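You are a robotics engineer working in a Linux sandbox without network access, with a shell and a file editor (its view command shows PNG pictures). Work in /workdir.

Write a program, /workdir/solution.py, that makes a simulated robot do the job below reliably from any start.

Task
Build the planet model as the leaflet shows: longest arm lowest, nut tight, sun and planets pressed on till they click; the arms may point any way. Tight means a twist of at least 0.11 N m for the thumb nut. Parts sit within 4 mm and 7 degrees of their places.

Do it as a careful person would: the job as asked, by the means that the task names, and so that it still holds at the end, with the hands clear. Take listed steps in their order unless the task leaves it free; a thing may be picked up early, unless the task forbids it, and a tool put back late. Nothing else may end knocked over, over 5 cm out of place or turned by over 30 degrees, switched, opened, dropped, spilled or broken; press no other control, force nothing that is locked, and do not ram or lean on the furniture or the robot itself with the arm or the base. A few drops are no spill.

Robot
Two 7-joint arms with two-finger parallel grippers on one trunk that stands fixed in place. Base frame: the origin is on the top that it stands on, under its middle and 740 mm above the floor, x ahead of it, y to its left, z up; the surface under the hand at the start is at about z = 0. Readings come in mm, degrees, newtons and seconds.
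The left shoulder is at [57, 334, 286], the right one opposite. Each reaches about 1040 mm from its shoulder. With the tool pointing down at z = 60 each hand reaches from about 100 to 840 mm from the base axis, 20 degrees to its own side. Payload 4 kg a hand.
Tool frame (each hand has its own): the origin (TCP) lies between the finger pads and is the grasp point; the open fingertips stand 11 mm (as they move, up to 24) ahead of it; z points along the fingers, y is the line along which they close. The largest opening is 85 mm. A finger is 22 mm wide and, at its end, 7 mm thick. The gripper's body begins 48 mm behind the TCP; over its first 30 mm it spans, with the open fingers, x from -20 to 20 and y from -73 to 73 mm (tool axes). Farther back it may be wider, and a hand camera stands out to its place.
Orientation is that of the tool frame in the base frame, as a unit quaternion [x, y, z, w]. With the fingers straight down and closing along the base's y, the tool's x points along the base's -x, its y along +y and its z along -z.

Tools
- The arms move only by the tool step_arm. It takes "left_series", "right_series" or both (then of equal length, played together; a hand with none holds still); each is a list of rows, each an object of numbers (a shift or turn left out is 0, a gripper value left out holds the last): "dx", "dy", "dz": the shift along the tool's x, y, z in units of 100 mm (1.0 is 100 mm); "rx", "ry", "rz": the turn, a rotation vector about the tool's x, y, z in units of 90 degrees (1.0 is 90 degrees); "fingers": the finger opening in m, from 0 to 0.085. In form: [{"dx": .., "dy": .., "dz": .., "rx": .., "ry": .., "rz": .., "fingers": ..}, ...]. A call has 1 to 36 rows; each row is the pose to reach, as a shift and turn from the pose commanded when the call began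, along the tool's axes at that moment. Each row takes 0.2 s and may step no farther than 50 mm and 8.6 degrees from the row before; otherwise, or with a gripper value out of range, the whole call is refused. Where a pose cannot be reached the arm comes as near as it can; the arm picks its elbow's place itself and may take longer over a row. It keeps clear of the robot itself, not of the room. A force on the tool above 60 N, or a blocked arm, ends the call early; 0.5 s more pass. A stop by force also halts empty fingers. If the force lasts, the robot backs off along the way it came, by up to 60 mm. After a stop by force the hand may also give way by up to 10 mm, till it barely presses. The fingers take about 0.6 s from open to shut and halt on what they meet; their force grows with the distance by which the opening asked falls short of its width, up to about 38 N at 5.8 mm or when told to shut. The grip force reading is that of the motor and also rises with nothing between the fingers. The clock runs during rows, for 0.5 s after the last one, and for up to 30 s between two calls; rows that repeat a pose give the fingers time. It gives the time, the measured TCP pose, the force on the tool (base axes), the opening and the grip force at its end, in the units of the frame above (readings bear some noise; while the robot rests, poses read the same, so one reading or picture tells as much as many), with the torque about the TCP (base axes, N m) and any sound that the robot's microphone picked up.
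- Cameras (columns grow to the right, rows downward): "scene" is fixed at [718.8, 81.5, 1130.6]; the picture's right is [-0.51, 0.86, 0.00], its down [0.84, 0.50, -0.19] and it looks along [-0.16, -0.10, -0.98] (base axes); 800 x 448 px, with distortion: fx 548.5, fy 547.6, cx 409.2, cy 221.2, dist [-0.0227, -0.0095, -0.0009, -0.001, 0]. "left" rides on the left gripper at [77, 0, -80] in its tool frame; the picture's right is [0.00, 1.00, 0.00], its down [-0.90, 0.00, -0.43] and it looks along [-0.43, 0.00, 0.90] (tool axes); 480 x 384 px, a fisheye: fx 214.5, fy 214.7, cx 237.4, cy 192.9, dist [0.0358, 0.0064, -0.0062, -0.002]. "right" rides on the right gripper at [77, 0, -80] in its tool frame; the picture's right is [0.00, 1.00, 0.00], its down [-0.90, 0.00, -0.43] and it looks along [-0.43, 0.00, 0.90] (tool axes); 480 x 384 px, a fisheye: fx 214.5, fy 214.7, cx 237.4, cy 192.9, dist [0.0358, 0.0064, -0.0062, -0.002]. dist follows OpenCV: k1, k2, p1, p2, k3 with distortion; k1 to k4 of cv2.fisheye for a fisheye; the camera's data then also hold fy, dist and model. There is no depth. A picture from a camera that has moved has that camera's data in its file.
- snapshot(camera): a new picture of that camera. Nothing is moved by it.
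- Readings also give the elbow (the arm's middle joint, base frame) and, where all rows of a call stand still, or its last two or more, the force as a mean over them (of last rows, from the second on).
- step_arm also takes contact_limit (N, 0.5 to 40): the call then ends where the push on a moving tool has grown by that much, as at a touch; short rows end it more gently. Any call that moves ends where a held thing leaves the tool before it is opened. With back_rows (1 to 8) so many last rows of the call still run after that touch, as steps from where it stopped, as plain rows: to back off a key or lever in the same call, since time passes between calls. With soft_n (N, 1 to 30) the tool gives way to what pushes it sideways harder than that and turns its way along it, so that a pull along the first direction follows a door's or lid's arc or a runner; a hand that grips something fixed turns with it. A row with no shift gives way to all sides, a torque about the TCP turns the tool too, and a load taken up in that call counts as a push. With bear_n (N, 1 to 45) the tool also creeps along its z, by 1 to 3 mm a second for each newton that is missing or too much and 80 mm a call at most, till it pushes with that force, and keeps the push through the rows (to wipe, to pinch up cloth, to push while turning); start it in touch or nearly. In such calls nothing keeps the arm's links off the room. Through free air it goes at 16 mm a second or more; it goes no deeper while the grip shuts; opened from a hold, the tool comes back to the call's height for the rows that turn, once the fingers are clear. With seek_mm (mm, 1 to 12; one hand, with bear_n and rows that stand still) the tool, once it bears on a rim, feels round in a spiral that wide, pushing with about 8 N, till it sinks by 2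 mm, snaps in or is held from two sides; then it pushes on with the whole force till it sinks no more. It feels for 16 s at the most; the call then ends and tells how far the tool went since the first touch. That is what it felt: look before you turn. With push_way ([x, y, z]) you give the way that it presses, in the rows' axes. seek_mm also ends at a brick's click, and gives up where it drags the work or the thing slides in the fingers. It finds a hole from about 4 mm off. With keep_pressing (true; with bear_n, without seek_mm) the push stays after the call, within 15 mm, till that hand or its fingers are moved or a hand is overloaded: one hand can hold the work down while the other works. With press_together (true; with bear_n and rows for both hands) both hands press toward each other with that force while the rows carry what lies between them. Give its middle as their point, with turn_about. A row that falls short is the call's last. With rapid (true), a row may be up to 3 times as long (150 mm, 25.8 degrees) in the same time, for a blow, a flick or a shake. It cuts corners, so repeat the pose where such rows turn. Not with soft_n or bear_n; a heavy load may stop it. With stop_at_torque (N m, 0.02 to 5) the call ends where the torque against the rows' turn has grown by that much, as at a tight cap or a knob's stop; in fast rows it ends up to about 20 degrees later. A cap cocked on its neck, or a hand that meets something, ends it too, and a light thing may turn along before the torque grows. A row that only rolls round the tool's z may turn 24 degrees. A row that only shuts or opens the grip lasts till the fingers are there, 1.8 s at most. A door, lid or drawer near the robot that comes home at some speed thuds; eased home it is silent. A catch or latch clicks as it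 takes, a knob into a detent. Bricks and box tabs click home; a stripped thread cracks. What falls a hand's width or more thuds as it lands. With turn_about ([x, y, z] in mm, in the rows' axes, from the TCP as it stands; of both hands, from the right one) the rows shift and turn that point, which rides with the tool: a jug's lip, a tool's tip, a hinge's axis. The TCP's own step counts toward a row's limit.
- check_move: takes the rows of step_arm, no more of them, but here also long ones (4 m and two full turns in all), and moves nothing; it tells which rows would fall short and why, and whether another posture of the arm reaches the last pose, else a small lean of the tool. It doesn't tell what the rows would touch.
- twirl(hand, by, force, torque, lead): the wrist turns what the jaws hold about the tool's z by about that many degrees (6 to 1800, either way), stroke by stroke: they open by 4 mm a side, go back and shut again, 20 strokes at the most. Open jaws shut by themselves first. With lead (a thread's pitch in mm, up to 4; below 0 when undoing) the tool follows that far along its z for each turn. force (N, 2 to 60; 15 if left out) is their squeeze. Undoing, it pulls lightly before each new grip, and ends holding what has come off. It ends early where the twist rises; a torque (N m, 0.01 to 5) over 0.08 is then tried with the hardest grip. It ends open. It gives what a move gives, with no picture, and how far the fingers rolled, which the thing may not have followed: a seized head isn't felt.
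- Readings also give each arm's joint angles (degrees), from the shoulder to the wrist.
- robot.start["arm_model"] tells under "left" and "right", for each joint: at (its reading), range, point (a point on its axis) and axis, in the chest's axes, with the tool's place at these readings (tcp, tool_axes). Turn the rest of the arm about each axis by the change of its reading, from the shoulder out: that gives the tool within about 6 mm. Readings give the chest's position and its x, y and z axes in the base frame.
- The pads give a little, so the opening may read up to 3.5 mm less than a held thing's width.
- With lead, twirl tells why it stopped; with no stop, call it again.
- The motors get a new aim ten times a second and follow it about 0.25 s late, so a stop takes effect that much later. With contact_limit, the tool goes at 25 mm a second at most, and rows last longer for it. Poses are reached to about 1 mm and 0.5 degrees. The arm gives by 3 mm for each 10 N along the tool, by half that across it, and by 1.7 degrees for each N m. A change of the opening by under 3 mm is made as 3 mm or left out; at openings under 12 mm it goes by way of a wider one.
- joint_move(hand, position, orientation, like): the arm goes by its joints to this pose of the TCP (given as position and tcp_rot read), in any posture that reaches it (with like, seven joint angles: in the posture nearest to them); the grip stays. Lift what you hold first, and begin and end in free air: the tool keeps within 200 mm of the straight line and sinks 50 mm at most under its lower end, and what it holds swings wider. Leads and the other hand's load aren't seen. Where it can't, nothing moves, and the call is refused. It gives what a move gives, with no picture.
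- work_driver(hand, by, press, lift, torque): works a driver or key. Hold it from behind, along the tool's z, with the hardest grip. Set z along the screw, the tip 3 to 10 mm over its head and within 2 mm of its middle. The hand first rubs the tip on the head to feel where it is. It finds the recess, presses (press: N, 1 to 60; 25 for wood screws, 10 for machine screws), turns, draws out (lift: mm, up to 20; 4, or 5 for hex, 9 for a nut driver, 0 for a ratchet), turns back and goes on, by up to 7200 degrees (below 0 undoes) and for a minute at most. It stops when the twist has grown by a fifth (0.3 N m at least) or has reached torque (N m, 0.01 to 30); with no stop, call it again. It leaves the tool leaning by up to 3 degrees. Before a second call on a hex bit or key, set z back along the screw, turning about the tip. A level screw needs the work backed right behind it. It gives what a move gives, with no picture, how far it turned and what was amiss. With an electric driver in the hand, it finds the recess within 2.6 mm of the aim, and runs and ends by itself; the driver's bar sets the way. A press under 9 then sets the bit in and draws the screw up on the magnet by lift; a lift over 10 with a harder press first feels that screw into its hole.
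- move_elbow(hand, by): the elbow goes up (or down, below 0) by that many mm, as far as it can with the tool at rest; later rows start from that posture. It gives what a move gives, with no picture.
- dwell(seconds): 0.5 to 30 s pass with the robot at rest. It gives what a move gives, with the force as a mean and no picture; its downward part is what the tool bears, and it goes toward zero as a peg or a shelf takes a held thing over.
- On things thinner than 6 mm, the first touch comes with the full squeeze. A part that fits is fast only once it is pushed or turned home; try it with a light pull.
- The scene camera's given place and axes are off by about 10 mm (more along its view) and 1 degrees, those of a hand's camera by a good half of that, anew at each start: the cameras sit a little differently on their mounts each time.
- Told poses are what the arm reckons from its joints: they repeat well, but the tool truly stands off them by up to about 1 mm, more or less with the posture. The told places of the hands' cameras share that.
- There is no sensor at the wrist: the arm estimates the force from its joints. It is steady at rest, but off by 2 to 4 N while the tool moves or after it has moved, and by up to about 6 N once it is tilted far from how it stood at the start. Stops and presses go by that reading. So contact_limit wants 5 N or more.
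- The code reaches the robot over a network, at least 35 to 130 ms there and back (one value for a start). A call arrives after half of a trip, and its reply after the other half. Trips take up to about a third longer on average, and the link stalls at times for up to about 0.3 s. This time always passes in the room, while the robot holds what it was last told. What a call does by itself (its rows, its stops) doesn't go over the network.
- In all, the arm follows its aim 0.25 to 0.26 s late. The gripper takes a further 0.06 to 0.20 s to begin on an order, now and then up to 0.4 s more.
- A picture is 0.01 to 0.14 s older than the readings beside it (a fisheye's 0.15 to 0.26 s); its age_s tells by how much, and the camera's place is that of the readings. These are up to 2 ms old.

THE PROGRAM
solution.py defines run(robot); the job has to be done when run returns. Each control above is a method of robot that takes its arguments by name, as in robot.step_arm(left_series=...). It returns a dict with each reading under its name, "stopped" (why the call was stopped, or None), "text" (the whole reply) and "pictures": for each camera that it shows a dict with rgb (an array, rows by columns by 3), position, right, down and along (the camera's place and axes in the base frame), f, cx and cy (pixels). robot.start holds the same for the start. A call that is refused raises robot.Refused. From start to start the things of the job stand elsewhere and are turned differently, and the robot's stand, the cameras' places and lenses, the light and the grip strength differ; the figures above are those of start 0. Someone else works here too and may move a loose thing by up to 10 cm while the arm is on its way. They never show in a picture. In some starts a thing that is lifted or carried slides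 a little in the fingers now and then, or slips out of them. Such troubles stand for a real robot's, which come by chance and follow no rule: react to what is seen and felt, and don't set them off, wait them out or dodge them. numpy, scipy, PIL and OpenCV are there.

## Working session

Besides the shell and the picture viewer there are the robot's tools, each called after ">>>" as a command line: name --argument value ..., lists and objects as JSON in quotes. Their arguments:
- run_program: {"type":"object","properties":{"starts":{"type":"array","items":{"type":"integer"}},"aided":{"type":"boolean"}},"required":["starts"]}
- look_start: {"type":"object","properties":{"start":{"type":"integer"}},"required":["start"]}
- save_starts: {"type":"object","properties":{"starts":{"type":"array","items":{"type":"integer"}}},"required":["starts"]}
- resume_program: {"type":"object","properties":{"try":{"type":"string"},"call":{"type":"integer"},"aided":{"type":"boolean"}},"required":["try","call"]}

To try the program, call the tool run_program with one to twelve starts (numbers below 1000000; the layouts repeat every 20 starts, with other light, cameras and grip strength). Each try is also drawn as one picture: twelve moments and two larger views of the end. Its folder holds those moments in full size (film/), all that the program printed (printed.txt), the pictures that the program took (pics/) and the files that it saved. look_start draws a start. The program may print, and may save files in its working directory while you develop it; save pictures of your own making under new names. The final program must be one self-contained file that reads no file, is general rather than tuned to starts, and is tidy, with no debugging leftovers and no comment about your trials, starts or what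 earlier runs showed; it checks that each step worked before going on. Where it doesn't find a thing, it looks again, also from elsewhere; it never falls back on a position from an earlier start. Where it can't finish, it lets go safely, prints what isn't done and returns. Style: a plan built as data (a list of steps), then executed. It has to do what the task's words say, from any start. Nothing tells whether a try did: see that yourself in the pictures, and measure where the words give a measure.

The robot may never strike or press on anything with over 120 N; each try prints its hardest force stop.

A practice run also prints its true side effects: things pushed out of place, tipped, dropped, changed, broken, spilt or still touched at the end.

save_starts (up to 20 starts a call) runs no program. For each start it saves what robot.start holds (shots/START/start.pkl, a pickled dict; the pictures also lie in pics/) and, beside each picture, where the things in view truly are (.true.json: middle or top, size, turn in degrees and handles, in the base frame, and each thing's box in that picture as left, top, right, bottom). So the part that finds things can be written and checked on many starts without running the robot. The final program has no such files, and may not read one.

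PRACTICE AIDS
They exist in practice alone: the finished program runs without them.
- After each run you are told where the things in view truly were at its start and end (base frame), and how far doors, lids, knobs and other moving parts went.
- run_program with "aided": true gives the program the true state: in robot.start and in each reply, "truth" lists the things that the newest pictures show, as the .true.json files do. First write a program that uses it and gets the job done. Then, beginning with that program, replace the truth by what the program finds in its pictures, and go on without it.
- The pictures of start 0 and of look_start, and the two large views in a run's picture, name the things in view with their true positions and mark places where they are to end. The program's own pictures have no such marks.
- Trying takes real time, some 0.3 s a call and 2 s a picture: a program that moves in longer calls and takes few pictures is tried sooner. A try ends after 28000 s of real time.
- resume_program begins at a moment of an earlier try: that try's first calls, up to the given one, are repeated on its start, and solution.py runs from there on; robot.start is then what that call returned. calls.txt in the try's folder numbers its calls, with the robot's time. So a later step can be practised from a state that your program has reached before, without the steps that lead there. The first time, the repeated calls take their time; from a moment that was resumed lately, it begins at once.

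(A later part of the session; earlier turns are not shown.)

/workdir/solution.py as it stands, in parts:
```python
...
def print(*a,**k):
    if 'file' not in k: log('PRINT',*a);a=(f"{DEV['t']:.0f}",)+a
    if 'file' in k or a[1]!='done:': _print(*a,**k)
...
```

```bash
cd /workdir/dev; cat p9_build.py
```

```text
# ---------------------------------------------------------------- building the model

COLLAR_SEAT = FIRST_SEAT + 8 * HUB_HEIGHT + 6.0
NUT_SEAT, THREAD_LENGTH, THREAD_PITCH = COLLAR_SEAT + 13.0, 6.0, 1.0
NUT_TORQUE = 0.3
PRESSES = (9, 13, 17, 21, 25, 29, 34, 39, 45)
TIPPING_MOMENT = 1400.0  # N mm about the dial's rim that the base bears unheld


class Builder(Handling):
    def mounted_arms(self):
        return [part for part in self.parts.values() if isinstance(part, Arm) and part.mounted]

    def measure_post(self, views):
        """Take the post's place from the dial's rings; if the base has been moved, find it anew."""
        if not views:
            raise Trouble("there is no room to look at the base")
        views = [view.without(np.concatenate([self.obstacles()] + [part.filling(view.tool @ part.grip) for part in self.held_by(view.hand)]))
                 for view in views]
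        middle, quality = fit_dial(views, self.post)
        if quality < 0.4:
            rough = find_dial(views)
            middle, quality = fit_dial(views, self.post if rough is None else rough)
        if quality < 0.4:
            raise Trouble("the dial's rings are not to be seen")
        shift, self.post = at_height(middle - self.post, 0), at_height(middle, 0)
        for part in self.parts.values():
            if part.mounted:
                part.pose = part.pose.shifted(shift)
        return norm(shift)

    def measure_arms(self):
        """Find which way each mounted arm points now."""
        views = [view for aside in (-60, 60) for view in self.look_at(self.post + UP * PIN_TOP, 220, aside=aside)]
        self.measure_post(views)
        for arm in self.mounted_arms():
            hub = at_height(self.post, arm.seat)
            bar = sum(arm.bar_scores(view.tones, hub + UP * 2.5) for view in views)
            angle = np.argmax(bar * (1.5 - np.abs(wrap(np.arange(360) - bearing(arm.pose.R[:, 0]))) / 180))
            arm.pose = Pose(hub, turn(UP * angle))
            planet = self.parts[arm.name.split()[0]]
            if planet.mounted:
                planet.pose = Pose(at_height(arm.pose.to_world(arm.pin), planet.pose.p[2]))

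    def take_for(self, part, choose_goal):
        """Take a part so that it can go to its place, turning it over on the mat if need be; returns its pose there."""
        for _ in range(6):
            if not part.holder:
                self.pick(part)
            if isinstance(part, Ball):
                self.inspect_socket(part)
            else:
                part.fit_in_hand(part.holder.look())
            goal = choose_goal(part)
            if goal:
                return goal
            self.set_down(part)
        raise Trouble(f"{part.name} could not be turned the right way up")

    def best_goal(self, part, goals, above):
        """Of (merit, pose) for a held part, the best pose at which the hand has room too; or None."""
        hand, obstacles, best, chosen = part.holder, self.obstacles(), -np.inf, None
        obstacles = obstacles[(obstacles[:, 2] < POST_TOP - 12) | (not isinstance(part, Arm))]
        for merit, goal in sorted(goals, key=lambda entry: -entry[0]):
            pose = goal @ part.grip.inverse()
            if merit > best and angle_between(pose.R[:, 2], -UP) < MOST_LEAN:
                poses = [pose.shifted(UP * height) for height in np.linspace(0, above, 4)]
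                room = min(self.gripper_room(each, part.width + 10, obstacles) for each in poses)
                slack = min(self.arm_room(hand, each) for each in poses[::3]) if room > 0 else 0
                merit -= 3 * max(0, 6 - room) + max(0, 25 - slack) / 2
                if slack > 4 and merit > best:
                    best, chosen = merit, goal
        return chosen

    def upright_goals(self, part, middle, camera_to=None):
        """A round part at this place, turned every way; the camera may be wanted on one side."""
        flip = POINTING_DOWN if isinstance(part, Ring) and part.grip.R[2, 2] > 0 else np.eye(3)
        goals = [Pose(middle, turn(UP * yaw) @ flip) for yaw in range(0, 360, 10)]
        wanted = self.outward(part.holder, middle) if camera_to is None else camera_to
        return [(-abs(wrap(yaw_of(goal.R @ part.grip.R.T) - wanted)) / 12, goal) for goal in goals]

    def arm_goal(self, arm):
        """The arm on the post, pointing where it is least in the way of what is still to be done."""
        loose = np.concatenate([part.filling() for part in self.loose_parts() if part.pose] + [[[0, 0, 0, 0]]])
        pins = np.array([other.pose.to_world(other.pin) for other in self.mounted_arms()] + [np.zeros(3)])
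        obstacles, goals = self.obstacles(), []
        for angle in range(0, 360, 4):
            goal = Pose(at_height(self.post, arm.seat), turn(UP * angle))
            balls, pin = arm.filling(goal), goal.to_world(arm.pin)
            bar = balls[np.linalg.norm(balls[:, :2] - self.post[:2], axis=1) > HUB_RADIUS + 12]
            clear = [(np.linalg.norm(bar[:, None, :2] - loose[:, :2], axis=-1) - loose[:, 3]).min(),
                     self.room.wall_distance(bar[:, :3]).min() - 15, np.linalg.norm(pins - pin, axis=1).min() - 10]
            if self.load_room(bar, obstacles) > 1 and min(clear) > 5:
                worse, better = sorted(self.reach_over(hand, pin) for hand in self.hands)
                goals.append((min(*clear, 65) + sum(np.minimum(clear, 90)) / 10 + 4 * min(better, 15) + 8 * (worse > 8), goal))
        return self.best_goal(arm, goals, POST_TOP + 10 - arm.seat)

    def ring_goal(self, ring):
        return self.best_goal(ring, self.upright_goals(ring, at_height(self.post, NUT_SEAT + THREAD_LENGTH)), 25)

    def thread_on(self, part, goal):
        """Lower a held part over the post to this pose."""
        hand = part.holder

        def at(height):
            return Pose(at_height(self.post, height), goal.R) @ part.grip.inverse()

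        over = POST_TOP + part.half_height
        self.travel(hand, at(over + 10))
        for _ in range(3):
            view, before = hand.look(), hand.pose @ part.grip
            self.check_hold(hand)
            part.fit_in_hand(view)
            if self.measure_post([view]) < 4 and norm((hand.pose @ part.grip).p - before.p) < 4:
                break
            self.travel(hand, at(over + 10))
        hand.settle(at(over + 2))
        hand.feel(at(goal.p[2] - 2.5), 7)
        if (hand.pose @ part.grip).p[2] > over - 3:
            hand.bear_down(6, seek_mm=4)
        for _ in range(3):
            height = (hand.pose @ part.grip).p[2]
            if goal.p[2] + 1.8 < height < over - 2:
                hand.feel(hand.pose.shifted(UP * (goal.p[2] - 2.5 - height)), 9)
        self.check_hold(hand)
        short = (hand.pose @ part.grip).p[2] - goal.p[2]
        if short > (5.5 if isinstance(part, Arm) else 2.5):
            hand.move(hand.pose.shifted(UP * (over + 10 - goal.p[2] - short)))
            raise Trouble(f"{part.name} caught on the post, {short:.0f} mm above its place")

    def confirm(self, part, hand=None):
        """See that a part is where it was left on the model, first from where this hand stands."""
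        for attempt in range(0 if hand else 1, 3):
            if attempt == 2 and isinstance(part, Ball):
                self.measure_arms()
            views = self.look_at(part.pose.p, 190, aside=120 - 80 * attempt) if attempt else [hand.look()]
            above = [other.filling() for other in self.parts.values() if other.mounted and other.pose.p[2] > part.pose.p[2] + 5]
            views = [view.without(np.concatenate(above + [np.zeros((1, 4))])) for view in views]
            colour, seen = part.bar_colour(views, part.pose) if isinstance(part, Arm) else part.colour(views, part.pose)
            self.note = (colour, seen)
            if seen > 0.15 and colour > 0.25:
                return
        part.last_seen, part.pose, part.mounted, part.clicked = part.pose.p, None, False, False
        raise Trouble(f"{part.name} is not to be seen at its place")

    def stack_arm(self, arm):
        goal = self.take_for(arm, self.arm_goal)
        hand = arm.holder
        self.thread_on(arm, goal)
        self.let_go(arm, 10)
        arm.pose = Pose(at_height(self.post, arm.seat), turn(UP * bearing(arm.pose.R[:, 0])))
        self.confirm(arm, hand)
        arm.mounted = True

    def stack_ring(self, ring):
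        """The collar is let slide down the last of the way; the nut comes to rest on the thread."""
        goal = self.take_for(ring, self.ring_goal)
        hand = ring.holder
        self.thread_on(ring, goal)
        self.let_go(ring, 10)
        ring.pose = Pose(at_height(self.post, COLLAR_SEAT if ring.name == "collar" else goal.p[2]))
        self.confirm(ring, hand)
        ring.mounted = True

    def tighten(self, nut):
        hand = self.nearer_hands(self.post)[0]
        gap = 2 * nut.radius + OPENING
        pose = Pose(nut.pose.p + UP * (tip_reach(2 * nut.radius) - 2), tool_axes(self.outward(hand, self.post)))
        self.travel(hand, backed(pose, 40), gap)
        self.measure_post([hand.look()])
        pose = Pose(at_height(self.post, pose.p[2]), pose.R)
        hand.move(backed(pose, 20))
        hand.feel(pose, 7)
        hand.settle(pose)
        for _ in range(12):
            reply = hand.call("twirl", hand=hand.side, by=720, force=20, torque=NUT_TORQUE, lead=THREAD_PITCH)
            tight = "rose to the torque" in (reply["stopped"] or "")
            if tight and reply["fingers rolled"] < 45 or reply["stopped"] and not tight:
                break
        self.lift(hand)
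        if not tight:
            raise Trouble(f"the nut did not come tight: {reply['stopped']}")
        nut.pose = Pose(at_height(self.post, NUT_SEAT))
        self.measure_arms()

    def ball_goal(self, ball):
        """A ball goes on only if it was taken standing on its socket; so that socket's direction is known exactly."""
        top = self.pin_of(ball)
        inward = bearing(self.post - top) if ball.name != "sun" else None
        return ball.stood_upright and self.best_goal(ball, self.upright_goals(ball, top + UP * ball.rise, inward), 25)

    def measure_pin(self, ball, views):
        """The top of the pin under a held ball, or None where it is not seen near its last place."""
        arm, play = self.parts.get(f"{ball.name} arm"), 2.0
        if not arm:
            self.measure_post(views)
            return self.pin_of(ball)
        with contextlib.suppress(Trouble):
            self.measure_post(views)
            play = 0.15 + 0.008 * arm.pin[2]
        top, others = self.pin_of(ball), self.obstacles(without=[arm])
        others = others[others[:, 2] > arm.seat + 12]
        views = [view.without(np.concatenate([others, ball.filling(view.tool @ ball.grip)])) for view in views]
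        seen, quality = fit_pose(views, arm.pin_outline, Pose(top, arm.pose.R), (play, 3, 0.3, 0.5, 0.5, 1), (8, 5, 3, 1.5), arm.pose.R)
        self.note = (quality, (seen.p - top) @ arm.pose.R)
        return seen.p if quality > 0.4 and norm(seen.p - top) < 7 else None

    def aim_ball(self, ball, goal):
        """Hold a ball over its pin and measure both; returns the pin's top."""
        hand = ball.holder
        over = (goal @ ball.grip.inverse()).shifted(UP * (ball.pin_depth + 16))
        beside = [over.shifted(at_height(over.R @ [-40, side * 55, 0], height)) for height in (0, 20, 40) for side in (1, -1)]
        views = []
        for pose in [pose for pose in beside if self.can_stay(hand, pose)][:2] + [over]:
            self.travel(hand, pose)
            views.append(hand.look())
        self.check_hold(hand)
        ball.fit_in_hand(views[-1])
        top = self.measure_pin(ball, views)
        if top is None:
            self.measure_arms()
            raise Trouble(f"the pin for {ball.name} is not where it was")
        return top

    def press_till_click(self, ball, hand, least, most):
        """Press harder and harder, as long as the hand sinks no more than the bending of the model explains."""
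        start = hand.pose.p[2]
        for force in sorted(set(np.clip(PRESSES, least, most).tolist())):
            if "snap" not in hand.sounds and hand.pose.p[2] > start - 4 - 0.5 * force:
                hand.bear_down(force, soft_n=3)
        hand.ease_off()
        ball.clicked = "snap" in hand.sounds

    def bearable(self, ball):
        """The push on a ball's pin that does not yet tip the base."""
        return TIPPING_MOMENT / max(norm((self.pin_of(ball) - self.post)[:2]) - DIAL_RADIUS, 1.0)

    def seat(self, ball):
        """Set a ball's socket on its pin, feeling for it if need be, and press as hard as the grip and the base allow."""
        goal = self.take_for(ball, self.ball_goal)
        hand = ball.holder
        seated = Pose(self.aim_ball(ball, goal) + UP * ball.rise, goal.R)
        home = seated @ ball.grip.inverse()
        entered = home.p[2] + ball.pin_depth - 2.8
        hand.settle(home.shifted(UP * (ball.pin_depth + 2)), 0.35)
        hand.sounds, ball.stood_upright = "", False
        touched = hand.feel(home.shifted(-UP * 9), 6, 1.5)["stopped"]
        if touched and hand.pose.p[2] > entered:
            hand.bear_down(10, seek_mm=3)
        on_pin = touched and hand.pose.p[2] < entered and norm((hand.pose.p - home.p)[:2]) < 5
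        if on_pin:
            self.press_till_click(ball, hand, 0, min(self.bearable(ball), 39 if ball.name == "sun" else 25))
        hand.ease_off()
        self.check_hold(hand)
        if "snap" not in hand.sounds:
            top = self.measure_pin(ball, [hand.look()]) if on_pin else None
            if top is None or norm(((hand.pose @ ball.grip).p - top)[:2]) > 2.5:
                hand.move(Pose(at_height(hand.pose.p, home.p[2] + ball.pin_depth + 16), home.R))
                self.measure_arms()
                raise Trouble(f"{ball.name} did not find its pin")
        ball.mounted, ball.clicked = True, "snap" in hand.sounds
        self.let_go(ball, 10)
        ball.pose = Pose(at_height(ball.pose.p, seated.p[2]))
        self.confirm(ball, hand)

    def pressing_pose(self, hand, ball):
        """Where the shut fingers touch the top of a mounted ball, or None."""
        top, others = ball.pose.p + UP * (ball.body + tip_reach(0)), self.obstacles(without=[ball])
        poses = (Pose(top, tool_axes(self.outward(hand, top) + yaw)) for yaw in (0, 45, -45, 90, -90, 135, -135))
        return next((pose for pose in poses if self.gripper_room(pose.shifted(-UP * 6), 0, others) > 0
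                     and min(self.arm_room(hand, pose.shifted(UP * by)) for by in (-8, 45)) > 4), None)

    def choose_hold(self, ball):
        """A hand and a pose that hold the post while the other hand has room to press a ball."""
        obstacles, away = self.obstacles(), bearing(self.post - ball.pose.p)
        beside = obstacles[np.linalg.norm(obstacles[:, :2] - self.post[:2], axis=1) > 1]
        for swing, lean, hand in itertools.product((0, 30, -30, 60, -60, 90, -90), (-20, 20, -30, 30), self.nearer_hands(self.post - ball.pose.p)):
            axes = tool_axes(away + swing + 180 * (lean > 0), lean)
            pose = backed(Pose(at_height(self.post, NUT_SEAT + 8.5 + 11 * abs(axes[2, 0])), axes), tip_reach(8))
            if self.gripper_room(pose, 8, beside) > 0 and all(self.can_stay(hand, backed(pose, by), 8 + OPENING, 0) for by in (0, 20, 45)):
                with self.parked_at(hand, pose):
                    if self.pressing_pose(self.other(hand), ball):
                        return hand, pose
        raise Trouble("there is no room to hold the base")

    @contextlib.contextmanager
    def holding_post(self, hand, pose):
        planned = self.post
        self.measure_post(self.look_at(self.post + UP * PIN_TOP, 200, [hand], yaw_of(pose.R)))
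        pose = pose.shifted(self.post - planned)
        self.travel(hand, backed(pose, 20), 8 + OPENING)
        hand.feel(pose, 7)
        hand.settle(pose)
        try:
            hand.fingers(0)
            with self.parked_at(hand, hand.pose):
                yield
        finally:
            hand.fingers(8 + OPENING)
            hand.move(backed(pose, 45))

    def push(self, ball, hand):
        touching = self.pressing_pose(hand, ball)
        if not touching:
            raise Trouble(f"there is no room to press {ball.name}")
        self.travel(hand, touching.shifted(UP * 20), 0)
        hand.settle(touching.shifted(UP * 4))
        hand.sounds = ""
        if hand.feel(touching.shifted(-UP * 12), 6, 1.5)["stopped"]:
            self.press_till_click(ball, hand, 13, 45)
        self.lift(hand)

    def press_home(self, ball):
        """Push a ball that sits loosely on its pin with the shut fingers; far out, the other hand holds the model."""
        if self.bearable(ball) > max(PRESSES):
            self.push(ball, min(self.hands, key=lambda hand: (not self.pressing_pose(hand, ball), norm(hand.pose.p - ball.pose.p))))
        else:
            holder, pose = self.choose_hold(ball)
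            with self.holding_post(holder, pose):
                self.push(ball, self.other(holder))
                self.park(self.other(holder))

    def press_on(self, ball):
        if ball.mounted:
            self.measure_arms()
            self.confirm(ball)
        else:
            self.seat(ball)
        if not ball.clicked:
            self.press_home(ball)
            self.confirm(ball)
        if not ball.clicked:
            raise Trouble(f"{ball.name} did not click")

    def recover(self):
        """After trouble: notice what has been lost, and take the hands up out of the way."""
        for hand in self.hands:
            with reported():
                hand.call("dwell", seconds=1.0)
                hand.ease_off()
                self.check_hold(hand)
            with reported():
                if self.room and hand.pose.p[2] < CARRY_HEIGHT - 20:
                    self.lift(hand, min(CARRY_HEIGHT - hand.pose.p[2], 110))
                hand.straighten()

    def clear_hands(self):
        """Put down whatever is still held, and take both hands away from the model."""
        for hand in self.parked:
            with reported():
                for part in self.held_by(hand):
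                    self.set_down(part)
        for hand in self.parked:
            with reported():
                self.park(hand)


@contextlib.contextmanager
def reported():
    try:
        yield
    except Trouble as trouble:
        print(f"  {trouble}")


# ---------------------------------------------------------------- the plan

PLANETS = ("Mercury", "Venus", "Earth", "Mars", "Jupiter", "Saturn", "Uranus", "Neptune")
PLAN = ([("find the base and the parts", Builder.take_stock, ())]
        + [(f"put the {name} arm on the post", Builder.stack_arm, (f"{name} arm",)) for name in reversed(PLANETS)]
        + [("put the collar on the post", Builder.stack_ring, ("collar",)),
           ("put the nut on the post", Builder.stack_ring, ("nut",)),
           ("tighten the nut", Builder.tighten, ("nut",))]
        + [(f"press {name} on", Builder.press_on, (name,)) for name in PLANETS]
        + [("press the sun on", Builder.press_on, ("sun",))])
TRIES = 6


def carry_out(builder, action, names):
    for _ in range(TRIES):
        with reported():
            action(builder, *(builder.parts[name] for name in names))
            return True
        builder.recover()
    return False


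def run(robot):
    builder, steps = Builder(robot), list(PLAN)
    while steps and carry_out(builder, *steps[0][1:]):
        print("done:", steps.pop(0)[0])
    builder.clear_hands()
    for words, _, _ in steps:
        print("NOT done:", words)
```

```bash
cd /tmp && python3 -c "
import importlib.util
s=importlib.util.spec_from_file_location('sol','/workdir/solution.py');m=importlib.util.module_from_spec(s);s.loader.exec_module(m);print('ok')"; cd /workdir/dev; cat p1_geom.py p2_kin.py p3_parts.py
```

```text
ok
import collections
import contextlib
import copy
import itertools
import math

import cv2
import numpy as np
from scipy import ndimage
from scipy.optimize import least_squares
from scipy.spatial.transform import Rotation

UP = np.array([0.0, 0.0, 1.0])
POINTING_DOWN = np.diag([1.0, -1.0, -1.0])


class Trouble(Exception):
    """A step did not work out; the message says what was seen or felt."""


# ---------------------------------------------------------------- geometry (mm, degrees)

def norm(v):
    return float(np.linalg.norm(v))


def unit(v):
    v = np.asarray(v, float)
    return v / (np.linalg.norm(v, axis=-1, keepdims=True) + 1e-12)


def turn(rotvec):
    """Rotation matrix of a rotation vector."""
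    x, y, z = rotvec
    size = math.sqrt(x * x + y * y + z * z)
    if size < 1e-9:
        return np.eye(3)
    k = np.array([[0, -z, y], [z, 0, -x], [-y, x, 0]]) / size
    return np.eye(3) + math.sin(math.radians(size)) * k + (1 - math.cos(math.radians(size))) * k @ k


def rotvec_of(R):
    return Rotation.from_matrix(R).as_rotvec(degrees=True)


def turned(a, b):
    """The angle between two orientations."""
    return math.degrees(math.acos(min(1.0, max(-1.0, (np.vdot(a, b) - 1) / 2))))


def angle_between(a, b):
    return math.degrees(math.atan2(norm(np.cross(a, b)), float(np.dot(a, b))))


def turn_onto(a, b):
    """The smallest rotation that takes direction a to direction b."""
    axis = np.cross(a, b)
    if norm(axis) < 1e-9:
        axis = across(a)[0]
    return turn(unit(axis) * angle_between(a, b))


def across(axis):
    """Two unit vectors at right angles to an axis and to each other."""
    axis = unit(axis)
    u = unit(np.cross([0.0, 1.0, 0.0] if abs(axis[1]) < 0.9 else [1.0, 0.0, 0.0], axis))
    return u, np.cross(axis, u)


def wrap(angle):
    return (angle + 180.0) % 360.0 - 180.0


def heading(angle):
    return np.array([math.cos(math.radians(angle)), math.sin(math.radians(angle)), 0.0])


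def bearing(v):
    return math.degrees(math.atan2(v[1], v[0]))


def at_height(p, z):
    return np.array([p[0], p[1], z], float)


def tool_axes(yaw, pitch=0.0, roll=0.0):
    """A tool pointing down with its camera towards yaw; pitch swings the fingers to the camera's side."""
    return turn(UP * yaw) @ POINTING_DOWN @ turn([roll, 0, 0]) @ turn([0, pitch, 0])


def yaw_of(R):
    """Where the tool's camera would face if the tool were set pointing down."""
    return bearing((turn_onto(R[:, 2], -UP) @ R)[:, 0])


class Pose:
    def __init__(self, p, R=None):
        self.p = np.array(p, float)
        self.R = np.eye(3) if R is None else np.array(R, float)

    def __matmul__(self, other):
        return Pose(self.p + self.R @ other.p, self.R @ other.R)

    def inverse(self):
        return Pose(-self.R.T @ self.p, self.R.T)

    def to_world(self, points):
        return np.asarray(points, float) @ self.R.T + self.p

    def to_local(self, points):
        return (np.asarray(points, float) - self.p) @ self.R

    def shifted(self, by):
        return Pose(self.p + by, self.R)


def backed(pose, by):
    return pose.shifted(-by * pose.R[:, 2])


# ---------------------------------------------------------------- the robot's arms

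UPPER_ARM, FOREARM = 421.0, 314.5
ELBOW_SWING = 2.6  # mm that the elbow may swing out for each degree that the tool turns


class Linkage:
    """One arm's joints, for telling beforehand what it reaches with its elbow up."""

    def __init__(self, start, side):
        model = start["arm_model"][side]
        chest = Pose(start["chest position"], np.array(start["chest axes"]).T)
        self.zero = np.array(model["at"], float)
        self.limits = np.array(model["range"], float)
        self.limits[4:6] = (-120, 120), (6, self.limits[5, 1])  # the wrist is never to flip over
        self.points = chest.to_world(model["point"])
        self.axes = unit(np.array(model["axis"]) @ chest.R.T)
        u, _, vt = np.linalg.svd(chest.R @ np.array(model["tool_axes"]).T)
        self.tool = Pose(chest.to_world(model["tcp"]), u @ vt)
        self.column = at_height(self.points[0], 0.0)
        self.hand_length = (self.tool.p - self.points[5]) @ self.tool.R[:, 2]

    def forward(self, q):
        """The tool's pose, and each joint's point and axis."""
        R, t = np.eye(3), np.zeros(3)
        points, axes = np.empty((7, 3)), np.empty((7, 3))
        for i in range(7):
            points[i], axes[i] = R @ self.points[i] + t, R @ self.axes[i]
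            R = R @ turn(self.axes[i] * (q[i] - self.zero[i]))
            t = points[i] - R @ self.points[i]
        return Pose(t, R) @ self.tool, points, axes

    def middle_line(self, q):
        """Points along the arm from above the shoulder on; the last five are past the wrist, the camera among them."""
        tool, joints, _ = self.forward(q)
        return np.concatenate([np.linspace(joints[1], joints[3], 5)[2:], np.linspace(joints[3], joints[5], 6),
                               np.linspace(joints[5], tool.p, 5)[1:], [tool.to_world([50, 0, -130])]])

    def slack(self, q):
        """How many degrees are left to the nearest joint limit; a nearly straight elbow counts as one."""
        return min((q - self.limits[:, 0]).min(), (self.limits[:, 1] - q).min(), (q[3] - 12.0) / 2)

    def solve(self, pose):
        """The joint angles of the elbow-up posture for a pose, or None where the arm is too short or too long."""
        wrist = backed(pose, self.hand_length).p
        aim = wrist - at_height(self.column, self.points[1][2])
        for _ in range(3):
            span = norm(aim)
            if not 180.0 < span < UPPER_ARM + FOREARM:
                return None
            raised, inner = (math.degrees(math.acos((UPPER_ARM ** 2 + b ** 2 - c ** 2) / (2 * UPPER_ARM * b)))
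                             for b, c in ((span, FOREARM), (FOREARM, span)))
            q = np.array([self.axes[0][2] * bearing(aim), angle_between(UP, aim) - raised, 0, 180 - inner, 0, 0, 0])
            straight, _, axes = self.forward(q)
            aim += wrist - backed(straight, self.hand_length).p
        hinge = np.cross(straight.R[:, 2], pose.R[:, 2])
        q[4] = math.degrees(math.atan2(axes[4] @ np.cross(axes[5], hinge), axes[5] @ hinge))
        q[5] = angle_between(straight.R[:, 2], pose.R[:, 2])
        q[6] = rotvec_of(turn(-axes[5] * q[5]) @ turn(-axes[4] * q[4]) @ pose.R @ straight.R.T) @ axes[6]
        return q


class Hand:
    """Moves one hand along straight lines and keeps its newest readings."""

    def __init__(self, robot, side, readings):
        self.robot, self.side, self.readings = robot, side, readings
        self.links, self.aim, self.sounds = Linkage(robot.start, side), self.pose, ""
        self.tool_from_camera, self.mount_error, self.mat_tone = None, np.zeros(6), np.array([4.55, -0.07, 0.02])

    def read(self, name):
        return np.array(self.readings[f"{self.side}_{name}"], float)

    @property
    def pose(self):
        return Pose(self.read("position"), Rotation.from_quat(self.read("tcp_rot")).as_matrix())

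    @property
    def gap(self):
        return float(self.read("finger_gap"))

    def call(self, control, **arguments):
        try:
            reply = getattr(self.robot, control)(**arguments)
        except self.robot.Refused as refusal:
            raise Trouble(f"{control} was refused: {refusal}") from refusal
        self.readings.update({name: value for name, value in reply.items() if name in self.readings})
        self.sounds += f" {reply.get('heard', '')}"
        if "hand" in arguments:
            self.aim = self.pose
        return reply

    def play(self, poses, gap=None, **options):
        """Rows count from the pose last commanded; the aim, our reckoning of it, is drawn towards the readings."""
        rows = []
        for pose in poses:
            numbers = np.r_[self.aim.to_local(pose.p) / 100, rotvec_of(self.aim.R.T @ pose.R) / 90].round(6)
            rows.append(dict(zip(("dx", "dy", "dz", "rx", "ry", "rz"), map(float, numbers))))
            if gap is not None:
                rows[-1]["fingers"] = float(np.clip(gap, 0, 85)) / 1000
        reply = self.call("step_arm", **{f"{self.side}_series": rows}, **options)
        last, now = poses[-1], self.pose
        if reply["stopped"] or "bear_n" in options or norm(now.p - last.p) > 1.5:
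            self.aim = now
        else:
            self.aim = Pose(last.p + 0.35 * (now.p - last.p), turn(0.35 * rotvec_of(now.R @ last.R.T)) @ last.R)
        return reply

    def between(self, a, b, stride):
        """Poses from a to b: in a straight line if that is short and needs hardly a turn, else as the joints turn evenly."""
        shift, spin = b.p - a.p, rotvec_of(b.R @ a.R.T)
        ends = [None] if norm(shift[:2]) < 165 and norm(spin) < 10 else [self.links.solve(a), self.links.solve(b)]

        def poses(count):
            if any(q is None for q in ends):
                return [Pose(a.p + t * shift, turn(t * spin) @ a.R) for t in np.linspace(0, 1, count + 1)]
            return [self.links.forward(q)[0] for q in np.linspace(*ends, count + 1)]

        longest = max(max(norm(y.p - x.p) / stride, turned(x.R, y.R) / 7.6) for x, y in itertools.pairwise(poses(8)))
        return poses(max(1, math.ceil(8 * longest)))[1:-1] + [b]

    def path(self, goals):
        poses = []
        for goal in goals:
            poses += self.between(poses[-1] if poses else self.pose, goal, 45.0)
        return poses

    def elbow_drift(self):
        """How far the elbow has swung away from its highest place."""
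        q = self.links.solve(self.pose)
        return 0.0 if q is None else norm(self.read("elbow") - self.links.forward(q)[1][3])

    def move(self, *goals, gap=None, leeway=None):
        """Go through the goals in free air. Turns swing the elbow out; it is raised before that exceeds the leeway."""
        poses = self.path(goals)
        while poses:
            count = math.ceil(len(poses) / math.ceil(len(poses) / 36))
            if leeway is not None:
                swing = ELBOW_SWING * np.cumsum([turned(a.R, b.R) for a, b in zip([self.pose] + poses, poses[:count])])
                if self.elbow_drift() > max(leeway - swing[-1], 35):
                    self.call("move_elbow", hand=self.side, by=200)
                count = max(min(count, 3), np.searchsorted(swing, leeway - self.elbow_drift(), "right"))
            reply = self.play(poses[:count], gap)
            if reply["stopped"] or norm(self.pose.p - poses[count - 1].p) > 6:
                raise Trouble(f"the {self.side} hand did not get there: {reply['stopped'] or 'out of reach'}")
            poses = poses[count:]

    def settle(self, goal, within=0.5):
        """Go to a pose exactly. The joints stick in small steps, so a miss is mended by coming in anew."""
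        self.move(goal)
        for _ in range(3):
            if norm((self.pose.p - goal.p) * (1, 1, 0.5)) > within:
                self.move(backed(goal, 4), goal)

    def swing_to(self, goal):
        """Go by the joints into the elbow-up posture of a pose."""
        q = self.links.solve(goal)
        if q is None:
            raise Trouble(f"the {self.side} hand does not reach {goal.p.round()}")
        self.call("joint_move", hand=self.side, position=goal.p.tolist(),
                  orientation=Rotation.from_matrix(goal.R).as_quat().tolist(), like=q.tolist())

    def straighten(self):
        """Go back into the elbow-up posture if the wrist has flipped over."""
        q = self.links.solve(self.pose)
        if q is not None and self.links.slack(q) > 0 and self.read("joint angles")[5] < 0:
            self.swing_to(self.pose)

    def look(self):
        self.call("dwell", seconds=0.5)
        return View(self, self.call("snapshot", camera=self.side)["pictures"][self.side])

    def fingers(self, gap, rows=1):
        return self.play([self.aim] * rows, gap)

    def feel(self, goal, limit, stride=4.0):
        """Go slowly towards a pose until something pushes back."""
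        return self.play(self.between(self.aim, goal, max(stride, norm(goal.p - self.aim.p) / 34)), contact_limit=limit)

    def bear_down(self, force, **options):
        return self.play([self.aim] * 4, bear_n=force, push_way=(-UP @ self.aim.R).tolist(), **options)

    def ease_off(self):
        """Rise till the tool no longer bears down on anything."""
        for _ in range(8):
            force = self.read("ft_force")[2]
            if force > 3.5:
                self.play([self.aim.shifted(UP * 0.35 * (force - 1))] * 2)
                self.aim = self.pose

# ---------------------------------------------------------------- the gripper's shape, in tool axes

def tip_reach(gap):
    """How far the fingertips stand ahead of the TCP at this opening."""
    return math.sqrt(57.4 ** 2 - (gap / 2 - 5.5) ** 2) - 33.4


def gripper_boxes(gap):
    """Rows of (x0, y0, z0, x1, y1, z1); the first four are the pads."""
    tip, inner = tip_reach(gap), gap / 2
    finger = [(-11, inner, tip - 5, 11, inner + 7, tip), (-11, inner, tip - 37, 11, inner + 13, tip - 5),
              (-19, inner, -35, 19, inner + 33, tip - 37), (-20, 14, -90, 20, 65 + 0.14 * gap, -35)]
    both = [box for x0, y0, z0, x1, y1, z1 in finger for box in ((x0, y0, z0, x1, y1, z1), (x0, -y1, z0, x1, -y0, z1))]
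    body = [(-20, -20, -90, 20, 20, -48), (-38, -42, -180, 38, 42, -88), (-55, -25, -121, -29, 25, -84),
            (37, -10, -123, 62, 10, -102), (59, -22, -115, 97, 22, -83), (37, -55, -178, 85, 55, -130),
            (-46, -46, -355, 46, 46, -180)]
    return np.array(both + body, float)


def box_points(boxes):
    """The corners and the middles of the edges and faces of each box."""
    share = np.array(list(itertools.product((0, 0.5, 1), repeat=3)))
    return boxes[:, None, :3] + share * (boxes[:, None, 3:] - boxes[:, None, :3])


def box_distance(points, low, high):
    outside = np.maximum(low - points, points - high)
    return np.linalg.norm(np.maximum(outside, 0), axis=-1) + np.minimum(outside.max(-1), 0)


# ---------------------------------------------------------------- outlines: (points, directions along the edge)

def circle(middle, axis, radius, count=48):
    u, v = across(axis)
    angles = np.linspace(0, 2 * np.pi, count, endpoint=False)[:, None]
    return middle + radius * (np.cos(angles) * u + np.sin(angles) * v), np.cos(angles) * v - np.sin(angles) * u


def arc(middle, axis, radius, towards, span, count):
    v = unit(np.cross(axis, towards))
    u = np.cross(v, unit(axis))
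    angles = np.radians(np.linspace(-span, span, count))[:, None]
    return middle + radius * (np.cos(angles) * u + np.sin(angles) * v), np.cos(angles) * v - np.sin(angles) * u


def line(a, b, count):
    a, b = np.asarray(a, float), np.asarray(b, float)
    return a + ((np.arange(count) + 0.5) / count)[:, None] * (b - a), np.tile(unit(b - a), (count, 1))


def joined(*outlines):
    return tuple(np.concatenate(column) for column in zip(*outlines))


def sphere_outline(middle, radius, eye, count=40):
    distance = norm(eye - middle)
    shrink = radius / distance
    return circle(middle + (eye - middle) * shrink ** 2, eye - middle, radius * math.sqrt(1 - shrink ** 2), count)


def rod_outline(a, b, radius, eye, count):
    side = radius * unit(np.cross(np.subtract(b, a), eye - np.asarray(a, float)))
    return joined(line(a + side, b + side, count), line(a - side, b - side, count))


def drum_outline(radius, half_height, hole, eye):
    """A short cylinder about z with a hole: the face that is seen and the near edge of the other, or its side."""
    face, off = UP * math.copysign(half_height, eye[2]), math.hypot(eye[0], eye[1])
    near = [arc(end, UP, radius, eye, 0.85 * math.degrees(math.acos(radius / off)), 16) for end in (-face, face) if off > 1.5 * radius]
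    sides = [rod_outline(face, -face, radius, eye, 8)] if abs(eye[2]) < off else []
    if abs(eye[2]) < 0.35 * off:
        return joined(*near, *sides)
    return joined(circle(face, UP, radius), circle(face, UP, hole, 20), *near[:1], *sides)
```

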